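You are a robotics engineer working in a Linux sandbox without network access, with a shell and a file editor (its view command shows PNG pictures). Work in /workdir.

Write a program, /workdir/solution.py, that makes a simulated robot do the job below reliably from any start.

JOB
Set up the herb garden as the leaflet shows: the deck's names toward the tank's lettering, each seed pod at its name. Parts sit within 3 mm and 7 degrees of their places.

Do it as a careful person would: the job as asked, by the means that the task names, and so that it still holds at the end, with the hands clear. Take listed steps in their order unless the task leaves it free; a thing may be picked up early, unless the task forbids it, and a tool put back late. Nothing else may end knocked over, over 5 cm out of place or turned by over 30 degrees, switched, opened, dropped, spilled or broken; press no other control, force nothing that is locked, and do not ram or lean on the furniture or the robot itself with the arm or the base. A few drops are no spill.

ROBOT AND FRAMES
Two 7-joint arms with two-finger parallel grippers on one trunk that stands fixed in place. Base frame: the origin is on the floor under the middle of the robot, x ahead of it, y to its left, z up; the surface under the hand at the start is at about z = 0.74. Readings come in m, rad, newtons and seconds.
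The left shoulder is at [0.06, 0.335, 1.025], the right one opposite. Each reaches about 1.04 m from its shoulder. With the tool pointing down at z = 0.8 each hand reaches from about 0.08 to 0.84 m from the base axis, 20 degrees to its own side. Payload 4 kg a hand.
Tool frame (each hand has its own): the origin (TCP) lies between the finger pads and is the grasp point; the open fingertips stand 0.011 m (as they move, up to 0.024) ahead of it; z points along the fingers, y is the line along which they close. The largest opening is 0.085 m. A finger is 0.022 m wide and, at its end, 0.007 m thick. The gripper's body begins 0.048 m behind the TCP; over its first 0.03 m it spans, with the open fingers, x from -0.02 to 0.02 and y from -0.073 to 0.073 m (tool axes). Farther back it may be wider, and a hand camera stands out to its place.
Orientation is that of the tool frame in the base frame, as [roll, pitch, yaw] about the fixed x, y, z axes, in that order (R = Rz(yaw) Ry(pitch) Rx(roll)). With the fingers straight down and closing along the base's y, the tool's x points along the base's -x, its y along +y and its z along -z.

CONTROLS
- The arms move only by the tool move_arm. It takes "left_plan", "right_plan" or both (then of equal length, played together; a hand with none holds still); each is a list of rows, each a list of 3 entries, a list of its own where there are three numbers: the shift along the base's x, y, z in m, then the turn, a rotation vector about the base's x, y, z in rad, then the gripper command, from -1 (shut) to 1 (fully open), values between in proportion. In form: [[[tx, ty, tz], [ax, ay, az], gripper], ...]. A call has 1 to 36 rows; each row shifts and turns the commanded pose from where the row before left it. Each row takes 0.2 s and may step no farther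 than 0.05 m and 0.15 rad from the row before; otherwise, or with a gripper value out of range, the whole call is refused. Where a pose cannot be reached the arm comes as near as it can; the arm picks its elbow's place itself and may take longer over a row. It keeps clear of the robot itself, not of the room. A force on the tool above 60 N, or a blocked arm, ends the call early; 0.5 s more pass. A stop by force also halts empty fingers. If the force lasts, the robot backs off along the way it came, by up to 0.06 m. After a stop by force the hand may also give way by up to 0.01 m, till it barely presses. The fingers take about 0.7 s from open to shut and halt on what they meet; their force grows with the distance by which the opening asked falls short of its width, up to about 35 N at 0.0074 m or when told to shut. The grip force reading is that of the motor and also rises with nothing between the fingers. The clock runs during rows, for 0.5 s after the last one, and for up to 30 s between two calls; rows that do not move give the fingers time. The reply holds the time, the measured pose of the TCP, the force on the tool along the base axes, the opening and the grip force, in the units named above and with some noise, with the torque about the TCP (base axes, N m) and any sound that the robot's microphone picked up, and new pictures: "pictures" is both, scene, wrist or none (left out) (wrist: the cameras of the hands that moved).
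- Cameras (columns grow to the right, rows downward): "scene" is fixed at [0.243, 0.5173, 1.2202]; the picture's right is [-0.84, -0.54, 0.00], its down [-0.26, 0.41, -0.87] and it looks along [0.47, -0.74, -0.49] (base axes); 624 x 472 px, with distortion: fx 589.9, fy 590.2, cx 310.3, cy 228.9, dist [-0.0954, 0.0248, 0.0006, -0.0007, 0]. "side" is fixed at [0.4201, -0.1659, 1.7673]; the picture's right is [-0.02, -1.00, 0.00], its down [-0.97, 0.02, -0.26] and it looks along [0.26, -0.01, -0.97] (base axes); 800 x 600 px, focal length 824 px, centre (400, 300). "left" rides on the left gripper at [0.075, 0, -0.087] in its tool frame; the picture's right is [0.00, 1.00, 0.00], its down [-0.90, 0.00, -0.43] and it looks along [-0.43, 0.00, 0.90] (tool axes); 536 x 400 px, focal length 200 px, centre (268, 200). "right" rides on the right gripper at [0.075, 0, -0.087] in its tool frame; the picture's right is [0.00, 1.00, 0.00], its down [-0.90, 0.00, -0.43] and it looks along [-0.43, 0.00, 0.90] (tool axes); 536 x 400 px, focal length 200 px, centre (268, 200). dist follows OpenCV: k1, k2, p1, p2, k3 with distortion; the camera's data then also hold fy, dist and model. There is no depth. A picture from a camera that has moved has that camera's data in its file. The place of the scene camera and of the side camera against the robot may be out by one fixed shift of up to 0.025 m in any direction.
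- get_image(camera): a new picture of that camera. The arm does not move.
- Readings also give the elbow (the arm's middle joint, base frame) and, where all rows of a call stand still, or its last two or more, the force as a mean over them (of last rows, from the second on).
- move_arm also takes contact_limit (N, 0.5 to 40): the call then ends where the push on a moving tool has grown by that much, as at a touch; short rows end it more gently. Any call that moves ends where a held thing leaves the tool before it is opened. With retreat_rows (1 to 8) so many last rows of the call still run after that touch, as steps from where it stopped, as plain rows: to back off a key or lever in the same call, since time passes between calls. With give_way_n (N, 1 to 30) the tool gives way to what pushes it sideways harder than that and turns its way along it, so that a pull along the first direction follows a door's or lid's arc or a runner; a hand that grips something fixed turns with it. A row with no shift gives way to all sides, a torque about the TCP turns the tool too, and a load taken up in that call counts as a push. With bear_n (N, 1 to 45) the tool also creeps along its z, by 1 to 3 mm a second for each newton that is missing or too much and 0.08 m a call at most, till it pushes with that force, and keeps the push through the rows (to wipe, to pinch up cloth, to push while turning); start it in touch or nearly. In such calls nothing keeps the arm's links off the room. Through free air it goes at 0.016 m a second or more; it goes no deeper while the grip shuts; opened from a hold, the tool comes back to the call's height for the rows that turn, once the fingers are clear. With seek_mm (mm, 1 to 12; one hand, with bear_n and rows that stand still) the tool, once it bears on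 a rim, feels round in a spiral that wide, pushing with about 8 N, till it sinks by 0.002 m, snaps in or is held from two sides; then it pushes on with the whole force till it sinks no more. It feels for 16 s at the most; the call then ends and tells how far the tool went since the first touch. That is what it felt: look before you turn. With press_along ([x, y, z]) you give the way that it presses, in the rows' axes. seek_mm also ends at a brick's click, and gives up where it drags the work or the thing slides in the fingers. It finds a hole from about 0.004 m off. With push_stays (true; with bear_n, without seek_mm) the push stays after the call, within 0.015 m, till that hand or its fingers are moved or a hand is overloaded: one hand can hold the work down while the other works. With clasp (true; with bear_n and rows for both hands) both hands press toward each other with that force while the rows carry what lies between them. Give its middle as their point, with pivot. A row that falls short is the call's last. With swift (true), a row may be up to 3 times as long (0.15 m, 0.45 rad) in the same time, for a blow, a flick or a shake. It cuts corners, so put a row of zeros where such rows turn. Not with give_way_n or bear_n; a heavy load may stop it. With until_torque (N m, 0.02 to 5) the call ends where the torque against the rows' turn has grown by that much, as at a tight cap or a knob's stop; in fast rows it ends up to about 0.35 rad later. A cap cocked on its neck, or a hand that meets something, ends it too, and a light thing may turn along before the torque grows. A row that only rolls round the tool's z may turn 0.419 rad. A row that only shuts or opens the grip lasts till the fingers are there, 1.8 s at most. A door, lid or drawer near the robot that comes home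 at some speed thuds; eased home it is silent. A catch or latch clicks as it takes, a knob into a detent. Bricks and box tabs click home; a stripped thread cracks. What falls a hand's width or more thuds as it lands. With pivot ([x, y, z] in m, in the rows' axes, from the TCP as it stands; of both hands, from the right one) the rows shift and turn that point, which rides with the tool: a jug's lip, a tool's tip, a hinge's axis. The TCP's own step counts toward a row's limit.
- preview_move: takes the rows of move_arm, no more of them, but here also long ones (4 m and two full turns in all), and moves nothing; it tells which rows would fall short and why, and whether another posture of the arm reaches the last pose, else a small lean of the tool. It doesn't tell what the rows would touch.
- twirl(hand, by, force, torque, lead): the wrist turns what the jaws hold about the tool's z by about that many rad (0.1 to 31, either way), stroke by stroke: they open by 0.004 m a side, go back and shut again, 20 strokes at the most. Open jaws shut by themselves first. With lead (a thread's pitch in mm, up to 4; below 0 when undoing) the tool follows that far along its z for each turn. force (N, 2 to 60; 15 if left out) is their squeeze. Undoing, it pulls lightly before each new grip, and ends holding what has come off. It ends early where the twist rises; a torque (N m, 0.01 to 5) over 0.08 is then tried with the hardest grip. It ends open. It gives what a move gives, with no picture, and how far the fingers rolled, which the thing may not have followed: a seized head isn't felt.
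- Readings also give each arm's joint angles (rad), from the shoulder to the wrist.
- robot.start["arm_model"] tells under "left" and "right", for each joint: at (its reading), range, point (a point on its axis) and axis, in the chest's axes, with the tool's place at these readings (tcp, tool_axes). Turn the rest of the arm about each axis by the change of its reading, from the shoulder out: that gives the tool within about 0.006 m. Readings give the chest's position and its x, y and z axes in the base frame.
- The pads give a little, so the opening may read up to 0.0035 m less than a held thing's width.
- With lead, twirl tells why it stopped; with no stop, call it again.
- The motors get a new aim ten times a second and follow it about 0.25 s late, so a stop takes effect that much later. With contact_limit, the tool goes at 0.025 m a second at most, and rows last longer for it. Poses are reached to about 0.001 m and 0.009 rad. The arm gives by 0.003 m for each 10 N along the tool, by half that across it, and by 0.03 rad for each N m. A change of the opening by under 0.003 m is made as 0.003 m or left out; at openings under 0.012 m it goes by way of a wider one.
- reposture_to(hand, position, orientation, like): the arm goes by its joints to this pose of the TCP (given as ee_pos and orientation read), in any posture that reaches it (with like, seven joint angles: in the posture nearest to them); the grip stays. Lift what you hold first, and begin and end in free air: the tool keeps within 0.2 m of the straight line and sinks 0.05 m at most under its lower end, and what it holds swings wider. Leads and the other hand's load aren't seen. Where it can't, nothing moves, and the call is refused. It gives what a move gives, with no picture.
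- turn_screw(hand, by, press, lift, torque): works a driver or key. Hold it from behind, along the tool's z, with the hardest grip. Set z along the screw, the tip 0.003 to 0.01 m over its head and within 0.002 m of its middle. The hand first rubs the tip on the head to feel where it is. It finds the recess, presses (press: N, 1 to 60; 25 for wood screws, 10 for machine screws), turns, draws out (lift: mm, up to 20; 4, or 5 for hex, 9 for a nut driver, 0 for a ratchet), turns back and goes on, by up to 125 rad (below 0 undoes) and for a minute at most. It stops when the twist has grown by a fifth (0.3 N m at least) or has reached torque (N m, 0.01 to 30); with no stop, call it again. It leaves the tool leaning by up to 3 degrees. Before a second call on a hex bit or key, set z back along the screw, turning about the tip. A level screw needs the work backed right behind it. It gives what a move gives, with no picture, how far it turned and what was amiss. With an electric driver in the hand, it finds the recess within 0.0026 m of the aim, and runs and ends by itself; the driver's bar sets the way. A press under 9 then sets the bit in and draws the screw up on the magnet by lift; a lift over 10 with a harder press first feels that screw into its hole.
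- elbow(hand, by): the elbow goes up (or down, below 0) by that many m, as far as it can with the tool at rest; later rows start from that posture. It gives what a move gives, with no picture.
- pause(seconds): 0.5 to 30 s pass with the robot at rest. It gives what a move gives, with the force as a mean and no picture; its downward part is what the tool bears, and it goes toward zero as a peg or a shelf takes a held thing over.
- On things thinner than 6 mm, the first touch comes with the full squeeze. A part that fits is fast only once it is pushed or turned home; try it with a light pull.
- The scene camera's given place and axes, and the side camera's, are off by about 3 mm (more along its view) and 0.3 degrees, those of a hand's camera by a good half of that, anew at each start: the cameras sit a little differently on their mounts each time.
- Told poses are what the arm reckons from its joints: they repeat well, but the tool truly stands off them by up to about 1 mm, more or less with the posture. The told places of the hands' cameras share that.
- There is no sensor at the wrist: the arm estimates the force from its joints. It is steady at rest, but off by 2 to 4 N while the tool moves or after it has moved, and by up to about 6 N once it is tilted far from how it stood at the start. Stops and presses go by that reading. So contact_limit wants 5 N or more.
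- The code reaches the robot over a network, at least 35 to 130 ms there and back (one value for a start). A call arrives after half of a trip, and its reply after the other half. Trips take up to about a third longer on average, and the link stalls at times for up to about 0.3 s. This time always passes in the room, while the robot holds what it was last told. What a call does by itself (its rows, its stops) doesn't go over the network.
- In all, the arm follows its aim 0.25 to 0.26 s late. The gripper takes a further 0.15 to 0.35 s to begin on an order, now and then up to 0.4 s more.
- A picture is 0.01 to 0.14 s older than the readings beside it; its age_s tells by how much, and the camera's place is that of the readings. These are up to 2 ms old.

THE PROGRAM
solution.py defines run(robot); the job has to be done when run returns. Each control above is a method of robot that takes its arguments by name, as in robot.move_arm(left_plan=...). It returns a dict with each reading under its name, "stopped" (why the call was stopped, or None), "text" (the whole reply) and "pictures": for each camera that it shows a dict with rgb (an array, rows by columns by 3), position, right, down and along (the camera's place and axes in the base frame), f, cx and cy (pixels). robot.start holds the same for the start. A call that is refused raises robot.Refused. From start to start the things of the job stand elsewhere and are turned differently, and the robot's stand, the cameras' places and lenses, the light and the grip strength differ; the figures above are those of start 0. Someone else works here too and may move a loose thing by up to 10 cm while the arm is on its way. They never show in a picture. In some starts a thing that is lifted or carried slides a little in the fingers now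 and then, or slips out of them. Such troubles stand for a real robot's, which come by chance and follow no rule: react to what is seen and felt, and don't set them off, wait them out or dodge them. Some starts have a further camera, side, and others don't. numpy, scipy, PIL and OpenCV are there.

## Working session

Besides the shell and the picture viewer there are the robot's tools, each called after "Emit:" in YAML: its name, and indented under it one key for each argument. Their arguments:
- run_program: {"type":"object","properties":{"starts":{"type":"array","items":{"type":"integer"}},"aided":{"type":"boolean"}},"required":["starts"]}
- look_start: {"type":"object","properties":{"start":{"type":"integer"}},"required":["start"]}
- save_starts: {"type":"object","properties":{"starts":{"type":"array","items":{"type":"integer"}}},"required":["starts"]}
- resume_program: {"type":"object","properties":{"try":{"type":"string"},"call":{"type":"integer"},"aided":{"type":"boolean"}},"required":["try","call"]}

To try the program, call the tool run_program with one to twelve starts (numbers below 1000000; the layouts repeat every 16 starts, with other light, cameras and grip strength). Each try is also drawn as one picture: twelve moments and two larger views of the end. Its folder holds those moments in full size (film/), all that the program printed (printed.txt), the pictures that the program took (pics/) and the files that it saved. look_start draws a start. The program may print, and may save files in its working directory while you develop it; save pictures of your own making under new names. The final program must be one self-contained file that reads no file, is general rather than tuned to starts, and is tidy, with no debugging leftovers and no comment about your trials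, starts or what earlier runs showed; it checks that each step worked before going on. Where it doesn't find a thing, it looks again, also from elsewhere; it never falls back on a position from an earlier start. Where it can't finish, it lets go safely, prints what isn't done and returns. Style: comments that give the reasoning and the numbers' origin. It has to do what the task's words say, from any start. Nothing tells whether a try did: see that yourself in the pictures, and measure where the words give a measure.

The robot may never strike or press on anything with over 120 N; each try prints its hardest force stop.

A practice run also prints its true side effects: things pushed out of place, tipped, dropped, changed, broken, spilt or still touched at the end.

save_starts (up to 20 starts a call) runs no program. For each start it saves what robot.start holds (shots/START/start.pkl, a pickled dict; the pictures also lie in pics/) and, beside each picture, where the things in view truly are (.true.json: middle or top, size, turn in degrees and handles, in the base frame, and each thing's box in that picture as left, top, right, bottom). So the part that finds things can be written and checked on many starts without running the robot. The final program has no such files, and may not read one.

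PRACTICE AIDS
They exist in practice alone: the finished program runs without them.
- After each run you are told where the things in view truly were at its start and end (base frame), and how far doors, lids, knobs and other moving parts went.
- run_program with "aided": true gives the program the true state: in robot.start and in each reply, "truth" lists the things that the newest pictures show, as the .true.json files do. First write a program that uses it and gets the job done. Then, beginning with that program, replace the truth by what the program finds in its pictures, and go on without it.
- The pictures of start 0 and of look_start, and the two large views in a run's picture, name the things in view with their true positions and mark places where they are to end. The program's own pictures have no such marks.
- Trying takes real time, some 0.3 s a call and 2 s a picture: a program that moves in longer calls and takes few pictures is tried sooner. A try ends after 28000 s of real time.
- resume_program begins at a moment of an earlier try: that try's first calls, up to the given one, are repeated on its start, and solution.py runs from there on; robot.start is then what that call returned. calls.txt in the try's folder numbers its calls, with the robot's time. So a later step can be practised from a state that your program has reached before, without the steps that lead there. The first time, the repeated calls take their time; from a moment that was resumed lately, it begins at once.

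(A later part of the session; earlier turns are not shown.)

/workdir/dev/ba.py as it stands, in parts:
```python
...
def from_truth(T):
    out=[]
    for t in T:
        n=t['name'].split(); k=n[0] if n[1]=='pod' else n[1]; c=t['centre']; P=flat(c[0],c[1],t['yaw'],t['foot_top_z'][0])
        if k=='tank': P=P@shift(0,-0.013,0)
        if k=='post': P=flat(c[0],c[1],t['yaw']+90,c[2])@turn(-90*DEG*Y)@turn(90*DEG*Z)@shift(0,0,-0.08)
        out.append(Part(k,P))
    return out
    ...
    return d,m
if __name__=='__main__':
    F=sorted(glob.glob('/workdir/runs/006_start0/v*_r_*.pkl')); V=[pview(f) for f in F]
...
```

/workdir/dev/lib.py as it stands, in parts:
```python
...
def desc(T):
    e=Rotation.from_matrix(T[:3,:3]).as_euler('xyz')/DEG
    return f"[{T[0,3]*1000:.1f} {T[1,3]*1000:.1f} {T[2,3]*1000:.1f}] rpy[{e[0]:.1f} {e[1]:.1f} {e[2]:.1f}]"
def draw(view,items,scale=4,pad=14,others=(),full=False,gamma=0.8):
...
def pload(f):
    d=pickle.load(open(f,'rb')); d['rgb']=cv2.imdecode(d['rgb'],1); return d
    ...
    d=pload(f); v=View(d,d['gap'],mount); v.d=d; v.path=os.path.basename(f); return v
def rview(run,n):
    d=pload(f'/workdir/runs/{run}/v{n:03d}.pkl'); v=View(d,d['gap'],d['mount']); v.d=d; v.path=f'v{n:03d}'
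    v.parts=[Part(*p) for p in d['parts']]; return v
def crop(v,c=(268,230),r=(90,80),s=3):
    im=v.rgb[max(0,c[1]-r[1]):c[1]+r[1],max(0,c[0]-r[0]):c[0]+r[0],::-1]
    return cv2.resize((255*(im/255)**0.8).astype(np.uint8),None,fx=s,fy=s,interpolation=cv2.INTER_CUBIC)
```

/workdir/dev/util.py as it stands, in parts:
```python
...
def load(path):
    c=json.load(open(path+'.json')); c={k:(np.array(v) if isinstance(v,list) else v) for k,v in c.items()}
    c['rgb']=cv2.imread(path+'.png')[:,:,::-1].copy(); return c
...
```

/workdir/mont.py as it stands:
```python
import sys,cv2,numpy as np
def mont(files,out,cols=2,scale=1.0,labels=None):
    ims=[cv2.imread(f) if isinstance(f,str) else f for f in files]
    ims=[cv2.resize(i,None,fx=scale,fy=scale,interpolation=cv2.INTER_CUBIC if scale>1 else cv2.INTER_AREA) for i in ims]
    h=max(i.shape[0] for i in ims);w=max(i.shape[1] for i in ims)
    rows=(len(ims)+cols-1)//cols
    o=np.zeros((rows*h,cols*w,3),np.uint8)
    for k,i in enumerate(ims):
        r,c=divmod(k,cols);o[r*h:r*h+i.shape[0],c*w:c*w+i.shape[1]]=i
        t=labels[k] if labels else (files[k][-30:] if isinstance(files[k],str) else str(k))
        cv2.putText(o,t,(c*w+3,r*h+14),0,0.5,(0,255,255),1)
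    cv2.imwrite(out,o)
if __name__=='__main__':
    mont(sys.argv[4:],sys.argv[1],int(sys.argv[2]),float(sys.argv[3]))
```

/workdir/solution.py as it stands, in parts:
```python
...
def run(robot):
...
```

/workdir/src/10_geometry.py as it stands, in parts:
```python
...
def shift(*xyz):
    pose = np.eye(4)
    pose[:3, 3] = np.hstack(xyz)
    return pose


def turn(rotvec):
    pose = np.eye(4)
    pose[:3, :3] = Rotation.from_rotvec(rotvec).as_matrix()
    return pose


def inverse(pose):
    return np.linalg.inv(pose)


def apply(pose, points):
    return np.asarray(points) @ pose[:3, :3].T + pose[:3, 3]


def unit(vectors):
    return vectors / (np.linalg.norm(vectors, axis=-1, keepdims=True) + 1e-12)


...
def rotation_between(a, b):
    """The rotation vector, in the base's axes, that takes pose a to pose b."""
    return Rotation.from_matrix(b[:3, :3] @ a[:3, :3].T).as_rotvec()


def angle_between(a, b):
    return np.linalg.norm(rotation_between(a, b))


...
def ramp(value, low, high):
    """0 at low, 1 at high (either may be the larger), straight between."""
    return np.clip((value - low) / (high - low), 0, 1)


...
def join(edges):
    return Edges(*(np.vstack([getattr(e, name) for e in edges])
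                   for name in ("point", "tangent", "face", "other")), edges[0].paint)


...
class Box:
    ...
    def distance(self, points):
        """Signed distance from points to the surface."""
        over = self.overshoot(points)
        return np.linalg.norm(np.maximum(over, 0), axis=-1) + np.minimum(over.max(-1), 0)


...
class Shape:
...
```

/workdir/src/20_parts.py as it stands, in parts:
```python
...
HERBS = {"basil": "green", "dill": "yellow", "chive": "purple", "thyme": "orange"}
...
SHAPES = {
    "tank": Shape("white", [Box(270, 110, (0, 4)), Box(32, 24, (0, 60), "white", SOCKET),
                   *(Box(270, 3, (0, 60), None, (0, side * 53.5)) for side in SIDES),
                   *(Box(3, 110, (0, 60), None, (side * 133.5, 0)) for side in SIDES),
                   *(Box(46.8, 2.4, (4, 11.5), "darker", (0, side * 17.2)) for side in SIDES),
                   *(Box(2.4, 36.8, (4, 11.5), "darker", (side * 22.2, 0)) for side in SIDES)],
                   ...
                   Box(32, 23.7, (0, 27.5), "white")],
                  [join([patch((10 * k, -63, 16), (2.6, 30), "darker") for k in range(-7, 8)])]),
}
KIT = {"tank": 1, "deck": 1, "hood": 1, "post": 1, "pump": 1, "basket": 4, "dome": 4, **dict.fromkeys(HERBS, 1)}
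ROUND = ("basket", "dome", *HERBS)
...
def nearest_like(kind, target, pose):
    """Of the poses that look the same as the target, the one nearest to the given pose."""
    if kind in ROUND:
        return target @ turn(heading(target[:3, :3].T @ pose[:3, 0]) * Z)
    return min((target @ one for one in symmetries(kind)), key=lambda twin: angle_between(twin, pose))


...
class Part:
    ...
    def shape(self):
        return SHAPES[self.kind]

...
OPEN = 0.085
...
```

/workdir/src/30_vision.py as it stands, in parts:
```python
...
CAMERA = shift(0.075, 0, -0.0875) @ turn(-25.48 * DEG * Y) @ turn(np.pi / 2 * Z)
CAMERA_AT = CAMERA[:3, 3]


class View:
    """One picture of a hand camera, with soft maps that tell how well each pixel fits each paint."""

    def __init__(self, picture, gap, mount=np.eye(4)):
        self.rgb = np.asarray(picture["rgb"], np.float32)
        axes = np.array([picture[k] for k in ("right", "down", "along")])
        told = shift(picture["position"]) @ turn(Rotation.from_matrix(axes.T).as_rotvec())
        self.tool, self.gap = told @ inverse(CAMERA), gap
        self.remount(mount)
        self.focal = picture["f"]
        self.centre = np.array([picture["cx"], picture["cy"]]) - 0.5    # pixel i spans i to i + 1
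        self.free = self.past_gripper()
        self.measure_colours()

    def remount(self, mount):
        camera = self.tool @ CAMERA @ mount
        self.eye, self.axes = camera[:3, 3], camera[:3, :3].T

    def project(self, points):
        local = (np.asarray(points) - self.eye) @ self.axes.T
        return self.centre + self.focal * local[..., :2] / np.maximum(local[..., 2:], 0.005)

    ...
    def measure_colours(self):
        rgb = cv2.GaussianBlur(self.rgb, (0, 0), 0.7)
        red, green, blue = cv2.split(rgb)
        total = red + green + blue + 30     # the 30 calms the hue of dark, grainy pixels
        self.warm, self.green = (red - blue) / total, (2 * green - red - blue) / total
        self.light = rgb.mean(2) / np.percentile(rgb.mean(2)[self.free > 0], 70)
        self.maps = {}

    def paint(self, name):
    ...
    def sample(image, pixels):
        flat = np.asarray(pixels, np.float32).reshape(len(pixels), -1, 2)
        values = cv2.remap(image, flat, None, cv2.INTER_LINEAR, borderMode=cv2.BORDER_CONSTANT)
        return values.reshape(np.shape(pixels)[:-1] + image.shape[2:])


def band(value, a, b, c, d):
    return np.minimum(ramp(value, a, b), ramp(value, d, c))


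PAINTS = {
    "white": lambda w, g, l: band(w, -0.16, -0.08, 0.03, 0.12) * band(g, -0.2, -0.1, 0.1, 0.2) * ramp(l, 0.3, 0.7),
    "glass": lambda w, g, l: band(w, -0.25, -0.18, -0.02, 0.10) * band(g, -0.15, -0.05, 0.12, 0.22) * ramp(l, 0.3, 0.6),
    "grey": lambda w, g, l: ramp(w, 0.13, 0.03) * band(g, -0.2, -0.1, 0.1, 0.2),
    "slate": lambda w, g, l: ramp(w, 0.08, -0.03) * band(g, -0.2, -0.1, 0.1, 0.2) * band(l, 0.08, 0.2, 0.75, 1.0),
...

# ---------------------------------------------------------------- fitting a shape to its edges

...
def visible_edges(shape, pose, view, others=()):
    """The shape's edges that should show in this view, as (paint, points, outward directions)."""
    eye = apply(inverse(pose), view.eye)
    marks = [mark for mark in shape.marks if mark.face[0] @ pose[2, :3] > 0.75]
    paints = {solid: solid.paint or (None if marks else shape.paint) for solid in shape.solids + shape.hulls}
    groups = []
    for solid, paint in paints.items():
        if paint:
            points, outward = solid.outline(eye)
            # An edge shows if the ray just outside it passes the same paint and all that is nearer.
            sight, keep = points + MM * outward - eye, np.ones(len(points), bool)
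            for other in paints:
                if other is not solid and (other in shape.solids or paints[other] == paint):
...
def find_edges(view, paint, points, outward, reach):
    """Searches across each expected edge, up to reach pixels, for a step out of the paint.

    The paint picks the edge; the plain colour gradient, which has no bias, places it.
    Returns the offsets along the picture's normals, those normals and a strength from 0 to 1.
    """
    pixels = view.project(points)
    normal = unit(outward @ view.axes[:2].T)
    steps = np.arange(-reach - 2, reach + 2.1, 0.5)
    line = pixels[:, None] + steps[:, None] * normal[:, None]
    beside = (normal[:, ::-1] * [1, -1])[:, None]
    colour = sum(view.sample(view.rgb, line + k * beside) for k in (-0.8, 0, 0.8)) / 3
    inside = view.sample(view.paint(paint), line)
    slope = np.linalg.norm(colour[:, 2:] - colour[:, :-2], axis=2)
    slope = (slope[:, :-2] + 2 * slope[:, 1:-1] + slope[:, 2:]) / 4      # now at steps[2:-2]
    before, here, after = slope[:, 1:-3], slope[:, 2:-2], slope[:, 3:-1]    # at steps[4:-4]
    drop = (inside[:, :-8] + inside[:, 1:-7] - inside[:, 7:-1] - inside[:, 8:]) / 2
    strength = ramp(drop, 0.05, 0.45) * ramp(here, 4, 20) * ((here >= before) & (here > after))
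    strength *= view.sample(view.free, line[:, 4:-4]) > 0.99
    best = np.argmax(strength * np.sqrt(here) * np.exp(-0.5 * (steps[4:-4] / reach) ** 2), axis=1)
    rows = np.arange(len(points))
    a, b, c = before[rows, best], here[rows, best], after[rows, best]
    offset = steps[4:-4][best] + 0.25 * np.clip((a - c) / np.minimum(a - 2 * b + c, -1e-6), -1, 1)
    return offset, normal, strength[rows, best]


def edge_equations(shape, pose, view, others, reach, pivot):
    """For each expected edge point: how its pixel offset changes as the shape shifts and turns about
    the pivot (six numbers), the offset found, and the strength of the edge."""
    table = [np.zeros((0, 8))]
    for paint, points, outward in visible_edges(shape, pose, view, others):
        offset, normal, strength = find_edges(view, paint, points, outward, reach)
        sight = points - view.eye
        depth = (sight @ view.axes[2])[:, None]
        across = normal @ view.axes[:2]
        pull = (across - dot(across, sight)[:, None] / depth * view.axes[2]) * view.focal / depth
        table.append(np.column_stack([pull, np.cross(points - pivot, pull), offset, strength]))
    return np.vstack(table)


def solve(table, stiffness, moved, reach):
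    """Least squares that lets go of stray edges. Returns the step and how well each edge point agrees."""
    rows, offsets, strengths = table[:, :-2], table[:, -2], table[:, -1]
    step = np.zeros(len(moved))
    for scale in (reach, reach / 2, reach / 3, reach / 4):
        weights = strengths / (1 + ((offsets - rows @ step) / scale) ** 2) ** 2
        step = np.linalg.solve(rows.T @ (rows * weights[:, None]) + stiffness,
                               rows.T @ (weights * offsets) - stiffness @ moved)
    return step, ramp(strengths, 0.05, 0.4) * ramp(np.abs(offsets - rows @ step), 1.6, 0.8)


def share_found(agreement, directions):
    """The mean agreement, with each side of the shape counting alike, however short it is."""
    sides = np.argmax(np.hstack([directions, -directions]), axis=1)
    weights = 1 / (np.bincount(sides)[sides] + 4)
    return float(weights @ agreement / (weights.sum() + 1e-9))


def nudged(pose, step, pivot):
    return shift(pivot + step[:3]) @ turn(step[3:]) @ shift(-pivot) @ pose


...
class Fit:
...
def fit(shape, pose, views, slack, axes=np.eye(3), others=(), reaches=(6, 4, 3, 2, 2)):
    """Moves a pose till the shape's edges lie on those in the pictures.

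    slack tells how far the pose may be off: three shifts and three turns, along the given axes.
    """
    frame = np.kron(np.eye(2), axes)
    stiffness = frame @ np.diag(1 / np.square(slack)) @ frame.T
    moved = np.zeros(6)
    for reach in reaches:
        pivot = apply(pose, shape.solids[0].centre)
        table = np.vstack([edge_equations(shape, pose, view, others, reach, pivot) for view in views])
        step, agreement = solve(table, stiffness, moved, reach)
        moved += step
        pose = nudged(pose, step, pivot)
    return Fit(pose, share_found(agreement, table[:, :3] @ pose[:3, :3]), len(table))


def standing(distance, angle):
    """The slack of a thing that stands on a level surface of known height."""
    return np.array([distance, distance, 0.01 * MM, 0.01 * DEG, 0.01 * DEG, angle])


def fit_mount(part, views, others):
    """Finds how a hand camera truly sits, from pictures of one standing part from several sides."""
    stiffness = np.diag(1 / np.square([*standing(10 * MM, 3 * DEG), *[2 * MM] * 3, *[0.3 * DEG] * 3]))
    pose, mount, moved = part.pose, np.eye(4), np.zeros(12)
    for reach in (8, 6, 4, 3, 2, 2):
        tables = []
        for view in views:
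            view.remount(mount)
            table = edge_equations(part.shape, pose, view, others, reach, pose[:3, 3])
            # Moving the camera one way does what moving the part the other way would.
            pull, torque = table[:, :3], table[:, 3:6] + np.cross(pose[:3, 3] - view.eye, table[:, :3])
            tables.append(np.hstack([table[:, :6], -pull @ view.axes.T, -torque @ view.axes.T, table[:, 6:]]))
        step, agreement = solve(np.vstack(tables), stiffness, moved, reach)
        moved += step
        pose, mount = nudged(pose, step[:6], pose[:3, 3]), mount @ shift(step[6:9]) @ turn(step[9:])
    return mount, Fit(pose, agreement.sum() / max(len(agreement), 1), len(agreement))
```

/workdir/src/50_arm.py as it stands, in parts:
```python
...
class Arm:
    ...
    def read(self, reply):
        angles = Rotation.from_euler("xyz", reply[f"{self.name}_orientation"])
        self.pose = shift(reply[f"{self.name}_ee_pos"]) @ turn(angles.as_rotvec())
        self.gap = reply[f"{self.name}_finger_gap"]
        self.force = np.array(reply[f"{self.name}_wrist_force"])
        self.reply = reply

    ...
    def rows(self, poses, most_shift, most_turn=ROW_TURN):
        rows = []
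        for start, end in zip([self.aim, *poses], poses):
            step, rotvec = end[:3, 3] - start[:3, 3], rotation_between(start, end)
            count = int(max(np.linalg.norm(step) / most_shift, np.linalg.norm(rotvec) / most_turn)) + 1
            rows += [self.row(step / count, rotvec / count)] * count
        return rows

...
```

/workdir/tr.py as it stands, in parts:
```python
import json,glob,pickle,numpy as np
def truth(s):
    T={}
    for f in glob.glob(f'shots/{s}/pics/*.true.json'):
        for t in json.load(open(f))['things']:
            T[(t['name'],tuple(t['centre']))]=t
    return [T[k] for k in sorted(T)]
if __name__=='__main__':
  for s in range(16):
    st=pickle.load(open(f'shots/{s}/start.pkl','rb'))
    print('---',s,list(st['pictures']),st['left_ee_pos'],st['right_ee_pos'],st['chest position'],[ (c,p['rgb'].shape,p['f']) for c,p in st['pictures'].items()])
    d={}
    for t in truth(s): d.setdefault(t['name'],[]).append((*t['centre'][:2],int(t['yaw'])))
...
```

```bash
cd /workdir && for s in 1 2 3 4 5 6; do sed -n '/^== post/,/^== hood/p' runs/008_start$s/printed.txt | grep -E "^==|down|\(v" | grep -v '^$' | grep -E "== post|down" | cut -c1-150; sed -n '/^== post/,/^== hood/p' runs/008_start$s/printed.txt | grep -o "(v[0-9]*)" | head -8 | tr '\n' ' '; echo; done
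```

```text
== post right cost 7.8 az 102 lean 38 tw 53 st 0.601 -> az 193 lean -52 tw 164 st 0.467 618.9
 down rise 0 [ 0. -0.6 35.8][-0. -0.3 -0.3] [-1.1 -1.   0.3] TOUCH6 [] <est-true [ -0.2  1.9 -35. ] yaw 102.9/103 tilt 0.0/179 z [0.8, 0.96]>
(v134) (v135) (v136) (v137) (v138) (v139) (v140) (v141) 
== post left cost 4.4 az 274 lean 38 tw -55 st 0.535 -> az 183 lean -52 tw -128 st 0.640 257.2
 down rise 0 [ 0.5 -0.8 35. ][-0.3 -0.5 -0. ] [-0.4  0.4  2.1] TOUCH7 [] <est-true [ -0.5  0.5 -35. ] yaw 92.6/-87 tilt 0.0/0 z [0.8, 0.96]>
(v134) (v135) (v136) (v137) (v138) (v139) (v140) (v141) 
== post right cost 4.8 az 79 lean 45 tw 27 st 0.515 -> az 177 lean -45 tw 148 st 0.522 607.7
 down rise 0 [ 0.6 0. -0. ][-0.1 -0.2 -0.1] [-0.6  0.5  6.5] None [] <est-true [-0.9 0.4 -0. ] yaw 87.0/87 tilt 0.0/180 z [0.765, 0.925]>
(v126) (v127) (v128) (v129) (v130) (v131) (v132) (v133) 
== post left cost 4.5 az 278 lean 38 tw -50 st 0.484 -> az 178 lean -52 tw -131 st 0.666 188.3
 down rise 0 [0.1 0.2 0.6][-0. -0.2 -0.1] [-0.6 -0.2  6.6] None [] <est-true [-0.2 0.2 -0. ] yaw 88.0/-92 tilt 0.0/0 z [0.765, 0.925]>
(v126) (v127) (v128) (v129) (v130) (v131) (v132) (v133) 
== post left cost 4.6 az 277 lean 38 tw -46 st 0.441 -> az 173 lean -52 tw -135 st 0.649 191.8
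 down rise 0 [-0.5 -0.1 -0.3][-0. -0.3 0.1] [-2.2  1.   5.4] None [] <est-true [ 0.8 0.1 -0. ] yaw 82.6/-97 tilt 0.0/0 z [0.765, 0.925]>
(v126) (v127) (v128) (v129) (v130) (v131) (v132) (v133) 
== post right cost 4.4 az 99 lean 45 tw 45 st 0.584 -> az 149 lean -45 tw 121 st 0.584 615.4
 down rise 0 [ 0.2 0.4 33.4][-0. -0.3 -0. ] [ 2.1  0.2 -0.1] TOUCH6 [] <est-true [ -0.3 -0.5 -32. ] yaw 59.2/59 tilt 0.0/180 z [0.797, 0.958]>
(v126) (v127) (v128) (v129) (v130) (v131) (v132) (v133) 
```

```bash
cd /workdir && cat > /tmp/m2.py <<'E'
import sys; sys.path.insert(0,'/workdir/dev')
from lib import *
os.chdir('/workdir')
ims=[crop(rview(f'008_start{s}',n),(268,200),(70,75),3) for s,n in((1,139),(2,139),(3,131),(6,131),(1,140),(2,140),(3,132),(6,132))]
mont(ims,'v/m.png',4,1.0)
E
python /tmp/m2.py
```

```text
(no output)
```

View /workdir/v/m.png

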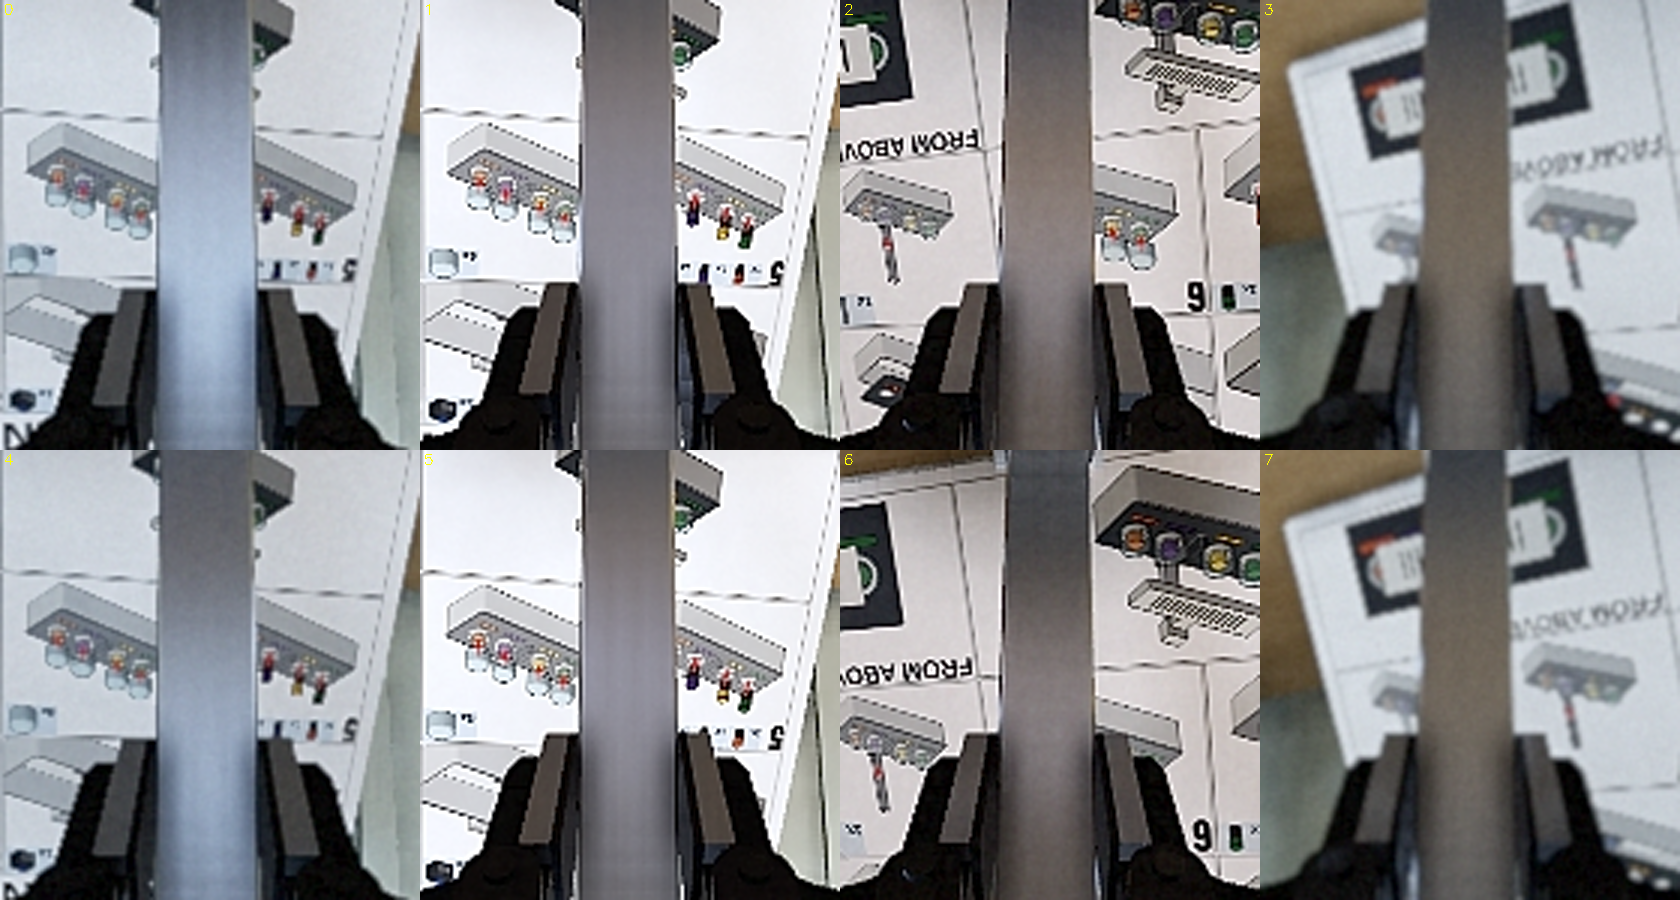

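```bash
cd /workdir && cat > /tmp/m2.py <<'E'
import sys; sys.path.insert(0,'/workdir/dev')
from lib import *
os.chdir('/workdir')
ims=[]
for s,n in((1,139),(2,139),(3,131),(6,131),(1,140),(2,140),(3,132),(6,132)):
    v=rview(f'008_start{s}',n); t=[p for p in v.parts if p.kind=='tank'][0]; c=v.project(apply(t.pose,np.array([0,69.2,60])*MM)).astype(int); print(c)
    ims.append(crop(v,c,(35,32),5))
mont(ims,'v/m.png',4,1.0)
E
python /tmp/m2.py
```

```text
[268  60]
[266  63]
[268  85]
[267  84]
[269  66]
[267  70]
[267 121]
[266  88]
```

View /workdir/v/m.png

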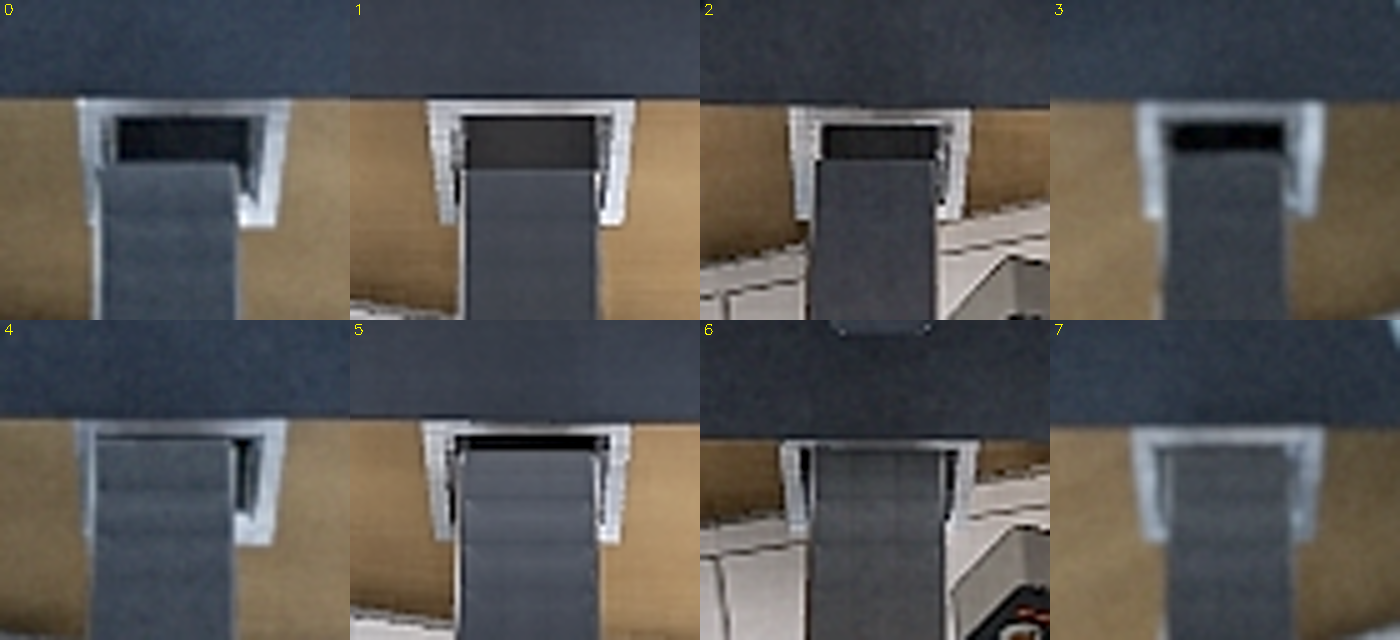

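```bash
cd /workdir && python - <<'E'
import re
p='src/30_vision.py'; s=open(p).read()
s=s.replace('''    def __init__(self, picture, gap, mount=np.eye(4)):
        self.rgb = np.asarray(picture["rgb"], np.float32)
''','''    def __init__(self, picture, gap, mount=np.eye(4), gains=np.ones(3)):
        # The common ceiling keeps overexposed white from taking on a tint.
        self.rgb = np.minimum(picture["rgb"] * gains, 255 * gains.min()).astype(np.float32)
''')
s=s.replace('''        self.light = rgb.mean(2) / np.percentile(rgb.mean(2)[self.free > 0], 70)
        self.maps = {}
''','''        self.light = rgb.mean(2) / TABLE_LIGHT
        self.maps = {}

    def balance(self):
        """From a view of the whole table: the gains that make white neutral and the table TABLE_LIGHT."""
        pixels = self.project(FIELD + TABLE_Z * Z)
        colours = self.sample(cv2.blur(self.rgb, (3, 3)), pixels)[self.sample(self.free, pixels) > 0.99]
        table, colours = np.median(colours.mean(1)), colours[colours.max(1) < 245]
        white = np.median(colours[colours.min(1) >= np.percentile(colours.min(1), 96)], axis=0)
        return white.mean() / white * TABLE_LIGHT / table
''')
s=s.replace('''CAMERA_AT = CAMERA[:3, 3]
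''','''TABLE_LIGHT = 100       # pictures are scaled so that the table has this grey value
CELL = 3 * MM           # the part of the table that is searched, as a grid
FIELD = np.stack(np.meshgrid(np.arange(0.38, 1.0, CELL), np.arange(-0.82, 0.46, CELL), 0, indexing="ij"), -1)[:, :, 0]
''')
s=s.replace('''    inside = view.sample(view.paint(paint), line)
''','''    inside = view.sample(view.paint(paint), line) if paint != "any" else np.tile(-steps, (len(line), 1))
''')
s=s.replace('''    paints = {solid: solid.paint or (None if marks else shape.paint) for solid in shape.solids + shape.hulls}''',
'''    plain = None if marks else "any" if shape.paint == "metal" else shape.paint     # metal mirrors any colour
    paints = {solid: solid.paint or plain for solid in shape.solids + shape.hulls}''')
s=s.replace('"grey": lambda','"metal": lambda')
a=s.index('def edge_equations'); b=s.index('def nudged')
s=s[:a]+'''def edge_equations(shape, pose, view, others, reach, pivot):
    """A row for each expected edge point: how its pixel offset changes as the shape shifts and turns
    about the pivot (six numbers), the offset found, the edge's strength and its say in the match."""
    table = [np.zeros((0, 9))]
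    for paint, points, outward in visible_edges(shape, pose, view, others):
        offset, normal, strength = find_edges(view, paint, points, outward, reach)
        sight = points - view.eye
        depth = (sight @ view.axes[2])[:, None]
        across = normal @ view.axes[:2]
        pull = (across - dot(across, sight)[:, None] / depth * view.axes[2]) * view.focal / depth
        # Short sides and small features tell one turn from another, so they get nearly the say of long ones.
        sides = np.argmax(np.hstack([outward @ pose[:3, :3], -outward @ pose[:3, :3]]), axis=1)
        say = 1 / (np.bincount(sides)[sides] + 8)
        table.append(np.column_stack([pull, np.cross(points - pivot, pull), offset, strength, say]))
    return np.vstack(table)


def solve(table, stiffness, moved, reach):
    """Least squares that lets go of stray edges. Returns the step and the share of edges that agree."""
    rows, (offsets, strengths, say) = table[:, :-3], table[:, -3:].T
    step = np.zeros(len(moved))
    for scale in (reach, reach / 2, reach / 3, reach / 4):
        weights = strengths / (1 + ((offsets - rows @ step) / scale) ** 2) ** 2
        step = np.linalg.solve(rows.T @ (rows * weights[:, None]) + stiffness,
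                               rows.T @ (weights * offsets) - stiffness @ moved)
    agreement = ramp(strengths, 0.05, 0.4) * ramp(np.abs(offsets - rows @ step), 1.6, 0.8)
    return step, float(say @ agreement / (say.sum() + 1e-9))


'''+s[b:]
s=s.replace('''        step, agreement = solve(table, stiffness, moved, reach)
        moved += step
        pose = nudged(pose, step, pivot)
    return Fit(pose, share_found(agreement, table[:, :3] @ pose[:3, :3]), len(table))''','''        step, match = solve(table, stiffness, moved, reach)
        moved += step
        pose = nudged(pose, step, pivot)
    return Fit(pose, match, len(table))''')
s=s.replace('''        step, agreement = solve(np.vstack(tables), stiffness, moved, reach)''','''        step, match = solve(np.vstack(tables), stiffness, moved, reach)''')
s=s.replace('''Fit(pose, agreement.sum() / max(len(agreement), 1), len(agreement))''','''Fit(pose, match, sum(map(len, tables)))''')
open(p,'w').write(s)
p='src/20_parts.py'; s=open(p).read(); s=s.replace('"grey"','"metal"'); open(p,'w').write(s)
p='src/40_search.py'; s=open(p).read()
s=re.sub(r'CELL = 3 \* MM\nFIELD = .*\n','',s); open(p,'w').write(s)
p='dev/lib.py'; s=open(p).read()
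s=s.replace('''def rview(run,n):
    d=pload(f'/workdir/runs/{run}/v{n:03d}.pkl'); v=View(d,d['gap'],d['mount']); v.d=d''','''_G={}
def gains_of(run,hand):
    if (run,hand) not in _G:
        f=f"/workdir/shots/{run.split('start')[1]}/start.pkl"
        _G[run,hand]=View(pickle.load(open(f,'rb'))['pictures'][hand],OPEN).balance()
    return _G[run,hand]
def survey_views(run,n=8):
    V=[rview(run,i) for i in range(n)]; M={}
    for i in range(14,140):
        d=pload(f'/workdir/runs/{run}/v{i:03d}.pkl'); M[d['hand']]=d['mount']
        if len(M)==2: break
    for v in V: v.remount(M[v.d['hand']])
    return V
def rview(run,n):
    d=pload(f'/workdir/runs/{run}/v{n:03d}.pkl'); v=View(d,d['gap'],d['mount'],d['gains'] if 'gains' in d else gains_of(run,d['hand'])); v.d=d''')
open(p,'w').write(s)
E
cat > /tmp/c2.py <<'E'
import sys; sys.path.insert(0,'/workdir/dev')
from lib import *
from ba import from_truth
os.chdir('/workdir')
def at(v,P):
    px=v.project(P)[None]
    if v.sample(v.free,px).min()<1: return None
    return [float(np.median(v.sample(m,px))) for m in(v.warm,v.green,v.light)]
ring=np.array([(np.cos(a),np.sin(a),0) for a in np.arange(8)*np.pi/4])
D={}
for s in range(32):
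    st=pickle.load(open(f'shots/{s}/start.pkl','rb'))
    for h in('left','right'):
        g=View(st['pictures'][h],OPEN).balance(); v=View(st['pictures'][h],OPEN,gains=g)
        px=v.project(FIELD[20:-60:2,60:-60:2]+TABLE_Z*Z).reshape(1,-1,2); ok=v.sample(v.free,px)[0]>0.99
        D.setdefault('table0',[]).append([np.median(v.sample(m,px)[0][ok]) for m in(v.warm,v.green,v.light)])
for s in range(1,7):
    V=survey_views(f'008_start{s}'); T=from_truth(V[0].d['truth'])
    for v in V:
        for p in T:
            loc={'deck':ring*.004+(.07,.04,.011),'pump':ring*.011+(0,0,.034),'dome':ring*.012+(0,0,.034),'basket':ring*.015+(0,0,.038),'tank':ring*.01+(.07,0,.004),'post':ring[:,[1,2,0]]*(.005,0,.05)+(0,0,.08)}.get(p.kind,ring*.009+(0,0,.048))
            P=apply(p.pose,loc)+(p.kind=='post')*.007*Z
            if unit(P.mean(0)-v.eye)[2]<-0.8:
                a=at(v,P)
                if a: D.setdefault(p.kind,[]).append(a)
for k,a in D.items(): print(k,len(a),' | '.join(' '.join(f'{x:.2f}' for x in np.percentile(np.array(a)[:,i],(0,10,50,90,100))) for i in range(3)))
E
python /tmp/c2.py
```

```text
Traceback (most recent call last):
  File "/tmp/c2.py", line 18, in <module>
    V=survey_views(f'008_start{s}'); T=from_truth(V[0].d['truth'])
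  File "/workdir/dev/lib.py", line 46, in survey_views
    for v in V: v.remount(M[v.d['hand']])
                          ~^^^^^^^^^^^^^
KeyError: 'left'
```

```bash
cd /workdir && python - <<'E'
p='dev/lib.py'; s=open(p).read()
a=s.index("    for i in range(14,140):"); b=s.index("    for v in V: v.remount")
s=s[:a]+'''    import re
    for h,t,e in re.findall(r'mount (\\w+) \\[(.*?) \\| (.*?)\\]',open(f'/workdir/runs/{run}/printed.txt').read()):
        M[h]=shift(np.array(t.split(),float)*MM)@turn(np.array(e.split(),float)*DEG)
'''+s[b:]
open(p,'w').write(s)
E
python /tmp/c2.py
```

```text
table0 64 0.10 0.12 0.14 0.17 0.18 | 0.00 0.00 0.01 0.02 0.02 | 0.98 1.02 1.07 1.15 1.21
pump 17 -0.15 -0.13 -0.08 -0.06 -0.02 | -0.04 -0.04 -0.03 -0.02 -0.00 | 0.19 0.25 0.32 0.51 0.73
post 17 -0.03 -0.03 -0.00 0.00 0.01 | -0.00 -0.00 0.00 0.00 0.01 | 1.78 1.79 2.06 2.14 2.14
basket 55 -0.01 -0.01 -0.00 0.00 0.01 | -0.00 -0.00 0.00 0.00 0.00 | 1.68 1.80 1.94 2.09 2.20
tank 17 -0.01 -0.01 -0.00 -0.00 0.00 | -0.00 -0.00 0.00 0.00 0.00 | 1.60 1.67 1.86 2.07 2.14
deck 22 -0.13 -0.12 -0.08 -0.05 -0.03 | -0.03 -0.02 -0.02 -0.01 -0.00 | 0.57 0.61 0.72 0.94 1.10
dome 57 -0.11 -0.09 -0.05 -0.05 -0.04 | 0.02 0.02 0.02 0.04 0.04 | 1.39 1.44 1.62 1.85 1.90
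chive 14 -0.24 -0.21 -0.17 -0.11 -0.10 | -0.42 -0.39 -0.37 -0.32 -0.29 | 0.55 0.67 0.79 0.94 1.02
thyme 14 0.39 0.40 0.43 0.48 0.51 | -0.14 -0.13 -0.08 -0.03 -0.01 | 0.79 0.90 0.99 1.11 1.17
dill 15 0.30 0.31 0.33 0.36 0.36 | 0.22 0.23 0.24 0.26 0.27 | 1.05 1.22 1.34 1.54 1.63
basil 12 -0.06 -0.06 -0.03 0.01 0.01 | 0.32 0.38 0.44 0.51 0.51 | 0.51 0.56 0.63 0.77 0.78
```

```bash
cd /workdir && python - <<'E'
import re
p='src/30_vision.py'; s=open(p).read()
a=s.index('PAINTS = {'); b=s.index('# ---------------------------------------------------------------- fitting')
s=s[:a]+'''# By warmth, greenness and light. In balanced pictures the wooden top reads about (0.14, 0.01, 1),
# white (0, 0, 1.9), a dome (-0.06, 0.02, 1.6), the deck (-0.08, -0.02, 0.7), the pump (-0.08, -0.03, 0.3).
PAINTS = {
    "white": lambda w, g, l: band(w, -0.16, -0.08, 0.03, 0.11) * band(g, -0.2, -0.1, 0.1, 0.2) * ramp(l, 0.3, 0.8),
    "glass": lambda w, g, l: band(w, -0.25, -0.18, -0.02, 0.10) * band(g, -0.15, -0.05, 0.12, 0.22) * ramp(l, 0.3, 0.7),
    "metal": lambda w, g, l: ramp(w, 0.12, 0.03) * band(g, -0.2, -0.1, 0.1, 0.2),
    "slate": lambda w, g, l: ramp(w, 0.08, -0.02) * band(g, -0.2, -0.1, 0.1, 0.2) * band(l, 0.08, 0.2, 1.05, 1.4),
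    "black": lambda w, g, l: ramp(l, 0.85, 0.25) * ramp(w, 0.16, 0.04) * band(g, -0.3, -0.15, 0.15, 0.3),
    "darker": lambda w, g, l: -np.log(l + 0.1),
    "paler": lambda w, g, l: 0.6 * ramp(w, 0.14, 0.02) + 0.8 * np.log(l + 0.1),
    "vivid": lambda w, g, l: ramp(np.hypot(w + 0.05, g), 0.12, 0.35),
    "blue": lambda w, g, l: ramp(w, -0.15, -0.3) * ramp(g, -0.35, -0.2) * ramp(l, 0.2, 0.4),
    "green": lambda w, g, l: ramp(g, 0.12, 0.33) * ramp(w, 0.2, 0.1),
    "yellow": lambda w, g, l: ramp(g, 0.09, 0.2) * ramp(w, 0.12, 0.25),
    "purple": lambda w, g, l: ramp(g, -0.1, -0.28) * ramp(w, 0.15, 0.0),
    "orange": lambda w, g, l: ramp(w, 0.25, 0.39) * ramp(g, 0.12, 0.02),
}


'''+s[b:]
open(p,'w').write(s)
p='src/20_parts.py'; s=open(p).read()
s=s.replace('''for k in range(-7, 8)])]),
}''','''for k in range(-7, 8)])]),
    "leaflet": Shape("white", [Box(420, 2, (0, 50)), Box(420, 2, (50, 297))]),     # A3; only an obstacle
}''')
open(p,'w').write(s)
E
cat > src/40_search.py <<'E'


# ---------------------------------------------------------------- finding parts

FOUND, CERTAIN = 0.5, 0.8       # the share of a part's edges that is in place; chance gives up to 0.35


def usual_rest(kind):
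    return turn({"post": 90, "leaflet": -28}.get(kind, 0) * DEG * X)


def resting(kind, attitude, level):
    """The pose of a part that lies on a surface, with the middle of its first solid over the origin."""
    solids = SHAPES[kind].solids
    bottom = min(apply(attitude, solid.edges.point)[:, 2].min() - solid.fillet for solid in solids)
    return shift(-apply(attitude, solids[0].centre)[:2], level - bottom) @ attitude


def plan_view(views, paint, height):
    """A paint map of the table as from straight above, true for things at this height."""
    total, weight = 0, 1e-3
    for view in views:
        points = FIELD + height * Z
        pixels = view.project(points)
        sight = unit(points - view.eye)
        # Steep rays count most: they show little of a thing's sides.
        share = view.sample(view.free, pixels) * ramp(-sight[..., 2], 0.5, 1) ** 3
        total, weight = total + share * view.sample(view.paint(paint), pixels), weight + share
    return (total / weight).astype(np.float32)


def stamp(kind, pose):
    """A filter that answers 1 where the part's footprint is full of paint and its surroundings bare."""
    solids = SHAPES[kind].solids[:1] if kind in (*HERBS, "leaflet") else SHAPES[kind].solids
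    half = int(np.abs(apply(pose, SHAPES[kind].corners)[:, :2]).max() / CELL) + 5
    inside = np.zeros((2 * half + 1, 2 * half + 1), np.uint8)
    for solid in solids:
        cells = np.round((apply(pose, solid.edges.point)[:, 1::-1] / CELL + half) * 16).astype(np.int32)
        cv2.fillConvexPoly(inside, cv2.convexHull(cells), 1, shift=4)
    square = np.ones((3, 3), np.uint8)
    around = cv2.dilate(inside, square, iterations=4) - cv2.dilate(inside, square)
    if kind == "basket" and abs(pose[2, 2]) > 0.9:      # its bore is dark
        cv2.circle(inside, (half, half), round(12 * MM / CELL), 0, -1)
        cv2.circle(around, (half, half), round(9 * MM / CELL), 2, -1)
    return (inside / inside.sum() - around / around.sum()).astype(np.float32)


def guesses(kind, rest, views, taken, most):
    """The places where the plan view looks most like the part, each as a list of the likeliest turns."""
    shape = SHAPES[kind]
    body = (shape.hulls + shape.solids)[0]
    top = apply(rest, body.edges.point)[:, 2].max()
    paint = plan_view(views, shape.paint, 0.7 * top + 0.3 * apply(rest, body.centre)[2])
    round_from_above = kind in ROUND and abs(rest[2, 2]) > 0.9
    peaks = []
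    for yaw in np.arange(0, 360, 360 if round_from_above else 7.5) * DEG:
        score = cv2.filter2D(paint, -1, stamp(kind, turn(yaw * Z) @ rest), borderType=cv2.BORDER_CONSTANT)
        cells = np.argwhere((score > 0.15) & (score >= cv2.dilate(score, np.ones((7, 7), np.uint8))))
        peaks += [(score[i, j], FIELD[i, j], yaw) for i, j in cells]
    places = []
    for _, spot, yaw in sorted(peaks, key=lambda peak: -peak[0]):
        near = [turns for centre, turns in places if np.linalg.norm(centre - spot) < 0.02]
        if near and len(near[0]) < 4 or not near and len(places) < most:
            guess = Part(kind, shift(spot) @ turn(yaw * Z) @ rest)
            if near and not any(alike(guess, other) for other in near[0]):
                near[0].append(guess)
            elif not near and not any(overlap(guess, other) for other in taken):
                places.append((spot, [guess]))
    return [turns for _, turns in places]


def overlap(part, other):
    local = apply(inverse(other.pose), part.middle)
    return any(solid.distance(local) < 2 * MM for solid in other.shape.solids)


def alike(part, other):
    return angle_between(part.pose, nearest_like(part.kind, other.pose, part.pose)) < 20 * DEG


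def worth(view, part):
    """A view is good if it shows all of the part, from near and from steeply above."""
    sight = part.middle - view.eye
    shown = view.sample(view.free, view.project(apply(part.pose, part.shape.corners))).mean()
    return shown * ramp(-unit(sight)[2], 0.3, 1) / np.linalg.norm(sight)


def best_views(part, views):
    return sorted(views, key=lambda view: -worth(view, part))[:3]


def find(kind, count, rests, views, taken):
    """Up to count parts of this kind that show in the views and aren't among the taken ones."""
    def tried(guess):
        found = fit(guess.shape, guess.pose, best_views(guess, views), standing(10 * MM, 10 * DEG),
                    others=taken, reaches=(9, 7, 5, 4, 3, 2, 2))
        return found.match * ramp(found.count, 10, 30), Part(kind, found.pose)

    trials = []
    for rest in rests:
        for turns in guesses(kind, rest, views, taken, count + 7):
            if sum(match > CERTAIN for match, _ in trials) < count:
                LAST.append((kind, [round(float(tried(g)[0]), 2) for g in turns]))  #dev
                trials.append(max(map(tried, turns), key=lambda trial: trial[0]))
    parts = []
    for match, part in sorted(trials, key=lambda trial: -trial[0]):
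        if match > FOUND and len(parts) < count and not any(overlap(part, other) for other in taken + parts):
            parts.append(part)
    return parts
LAST = []  #dev
E
cat > /tmp/t4.py <<'E'
import sys,time; sys.path.insert(0,'/workdir/dev')
from lib import *
from ba import from_truth
import tr; os.chdir('/workdir')
def test(V,truth,name):
    parts=[]; LAST.clear(); t0=time.time()
    for k,n in {**KIT,'leaflet':1}.items(): parts+=find(k,n,[resting(k,usual_rest(k),TABLE_Z)],V,parts)
    T=from_truth(truth); out=[]
    for k in (*KIT,'leaflet'):
        e=[]; m=[x[1] if len(x[1])>1 else x[1][0] for x in LAST if x[0]==k]
        for p in parts:
            if p.kind==k and k not in('hood','leaflet'):
                q=min([q for q in T if q.kind==k],key=lambda q:np.linalg.norm(q.middle-p.middle))
                d=np.linalg.norm(q.middle-p.middle)*1000; a=np.linalg.norm(rotation_between(p.pose,nearest_like(k,q.pose,p.pose)))/DEG
                if d>2 or a>2: e.append(f"!{d:.1f}/{a:.0f}")
            elif p.kind==k=='leaflet': e.append(desc(p.pose))
        if len([p for p in parts if p.kind==k])<KIT.get(k,1): e.append('MISS')
        out.append(f"{k}{m}".replace(' ','').replace('0.','.')+','.join(e))
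    print(name,f'{time.time()-t0:.0f}s',' '.join(out))
    return parts
if __name__=='__main__':
    for s in sys.argv[1:]:
        V=survey_views(s); test(V,V[0].d['truth'],s)
E
python /tmp/t4.py 008_start{1,2,3} > /tmp/o1 & python /tmp/t4.py 008_start{4,5,6} > /tmp/o2; wait; cat /tmp/o1 /tmp/o2
```

```text
008_start1 10s tank[[.82,.53,.82,.12]] deck[[.35,.97,.15,.97]] hood[[.85,.61,.19,.11]] post[[.98,.98]] pump[[.93,.94,.94,.55]] basket[.74,.94,.92,.69,.18,.14,.09,.15,.08,.08,.16] dome[.96,.94,.85,.92] basil[.73,.11,.04] dill[.69,.11] chive[.79,.13] thyme[.69] leaflet[[.44,.59],[.16,.08],[.0,.34],[.19,.02],[.29,.0],[.02,.19],[.12,.17,.05,.03],[.11,.15]][880.3 -228.2 740.5] rpy[-28.0 0.0 -87.6]
008_start2 11s tank[[.95,.62,.13,.13]] deck[[.39,.99,.14,.17]] hood[[.97,.66,.09,.1]] post[[.99,.99]] pump[[.06,.1,.05,.06],[.94,.94,.94,.58]] basket[.9,.97,.97,.9] dome[1.0,1.0,1.0,1.0]!2.0/0 basil[.56,.16] dill[.59,.15] chive[.64,.11] thyme[.7] leaflet[[.08,.26],[.15,.14],[.28,.05],[.33,.68,.09,.12],[.08,.1,.08,.19],[.0,.3],[.26,.32,.11,.06],[.04,.11,.08,.05]][848.2 -206.8 740.5] rpy[-28.0 -0.0 -98.9]
008_start3 9s tank[[.95,.61,.1,.15]] deck[[.37,.98,.18,.14]] hood[[.97,.67,.14,.08]] post[[.94,.94,.1]] pump[[.06,.02,.04,.04],[.85,.79,.79,.78]] basket[.85,.76,.85,.86,.18,.19,.14,.18,.08,.18,.1] dome[1.0,1.0,.76,1.0,.28,.28,.24,.19,.14,.18,.21] basil[.74,.08] dill[.73,.15] chive[.73,.16] thyme[.68] leaflet[[.09,.27],[.21,.21],[.08,.2],[.5,.84,.06,.03]][856.8 -211.9 740.5] rpy[-28.0 0.0 -79.3]
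008_start4 7s tank[[.94,.61,.23,.28]] deck[[.39,1.0,.16,1.0]] hood[[.98,.67,.18,.11]] post[[.99,.99,.13,.97]] pump[[.05,.05,.05,.02],[.03,.09,.03,.02],[.93,.93,.93,.93]] basket[.91,.96,.99,.94] dome[1.0,1.0,1.0,.98] basil[.81] dill[.78,.14] chive[.85] thyme[.74] leaflet[[.29,.86]][850.9 -235.0 740.5] rpy[-28.0 0.0 -83.8]
008_start5 10s tank[[.85,.57,.11,.12]] deck[[.31,.82,.17,.15]] hood[[.95,.67,.14,.2]] post[[.99,.99,.96,.11]] pump[[.16,.12,.08,.13],[.98,.56,.57,.98]] basket[.89,.96,.84,.96] dome[1.0,1.0,.8,1.0,.25,.3,.23,.38,.13,.39,.16] basil[.6,.13] dill[.57] chive[.53,.11] thyme[.6]!2.1/0 leaflet[[.13,.52],[.0,.36],[.17,.31],[.3,.52],[.13,.25],[.37,.4],[.15,.36,.04,.07],[.32,.01]][864.8 -111.7 740.5] rpy[-28.0 -0.0 -89.1]
008_start6 9s tank[[.94,.59,.93,.11]] deck[[.38,.99,.15,.18]] hood[[.97,.68,.1,.16]] post[[.97,.97,.97]] pump[[.06,.07,.09,.05],[.91,.91,.91,.92]] basket[.96,.94,.94,.84] dome[1.0,1.0,1.0,1.0] basil[.55,.17] dill[.61,.15] chive[.7,.16] thyme[.54] leaflet[[.37,.64],[.11,.62],[.29,.41],[.28,.52],[.03,.1],[.02,.16],[.0,.24],[.04,.17]][884.8 -165.8 740.5] rpy[-28.0 -0.0 -94.4]
```

```bash
cd /workdir && cat > /tmp/m3.py <<'E'
import sys; sys.path.insert(0,'/tmp')
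from t4 import *
ims=[];big=[]
for run in('008_start5','008_start6'):
    V=survey_views(run); parts=[]
    for k in('tank','basil','thyme','leaflet'): parts+=find(k,1,[resting(k,usual_rest(k),TABLE_Z)],V,parts)
    for p in parts[1:3]:
        for v in best_views(p,V): ims.append(draw(v,[(p.shape,p.pose)],6,6))
    p=parts[3]
    for v in best_views(p,V): big.append(draw(v,[(p.shape,p.pose)],1,full=True)[:200])
mont(ims,'v/a.png',6,1.0); mont(big,'v/b.png',3,1.0); mont(['v/a.png','v/b.png'],'v/m.png',1,1.0,['',''])
E
python /tmp/m3.py
```

```text
Traceback (most recent call last):
  File "/tmp/m3.py", line 9, in <module>
    p=parts[3]
      ~~~~~^^^
IndexError: list index out of range
```

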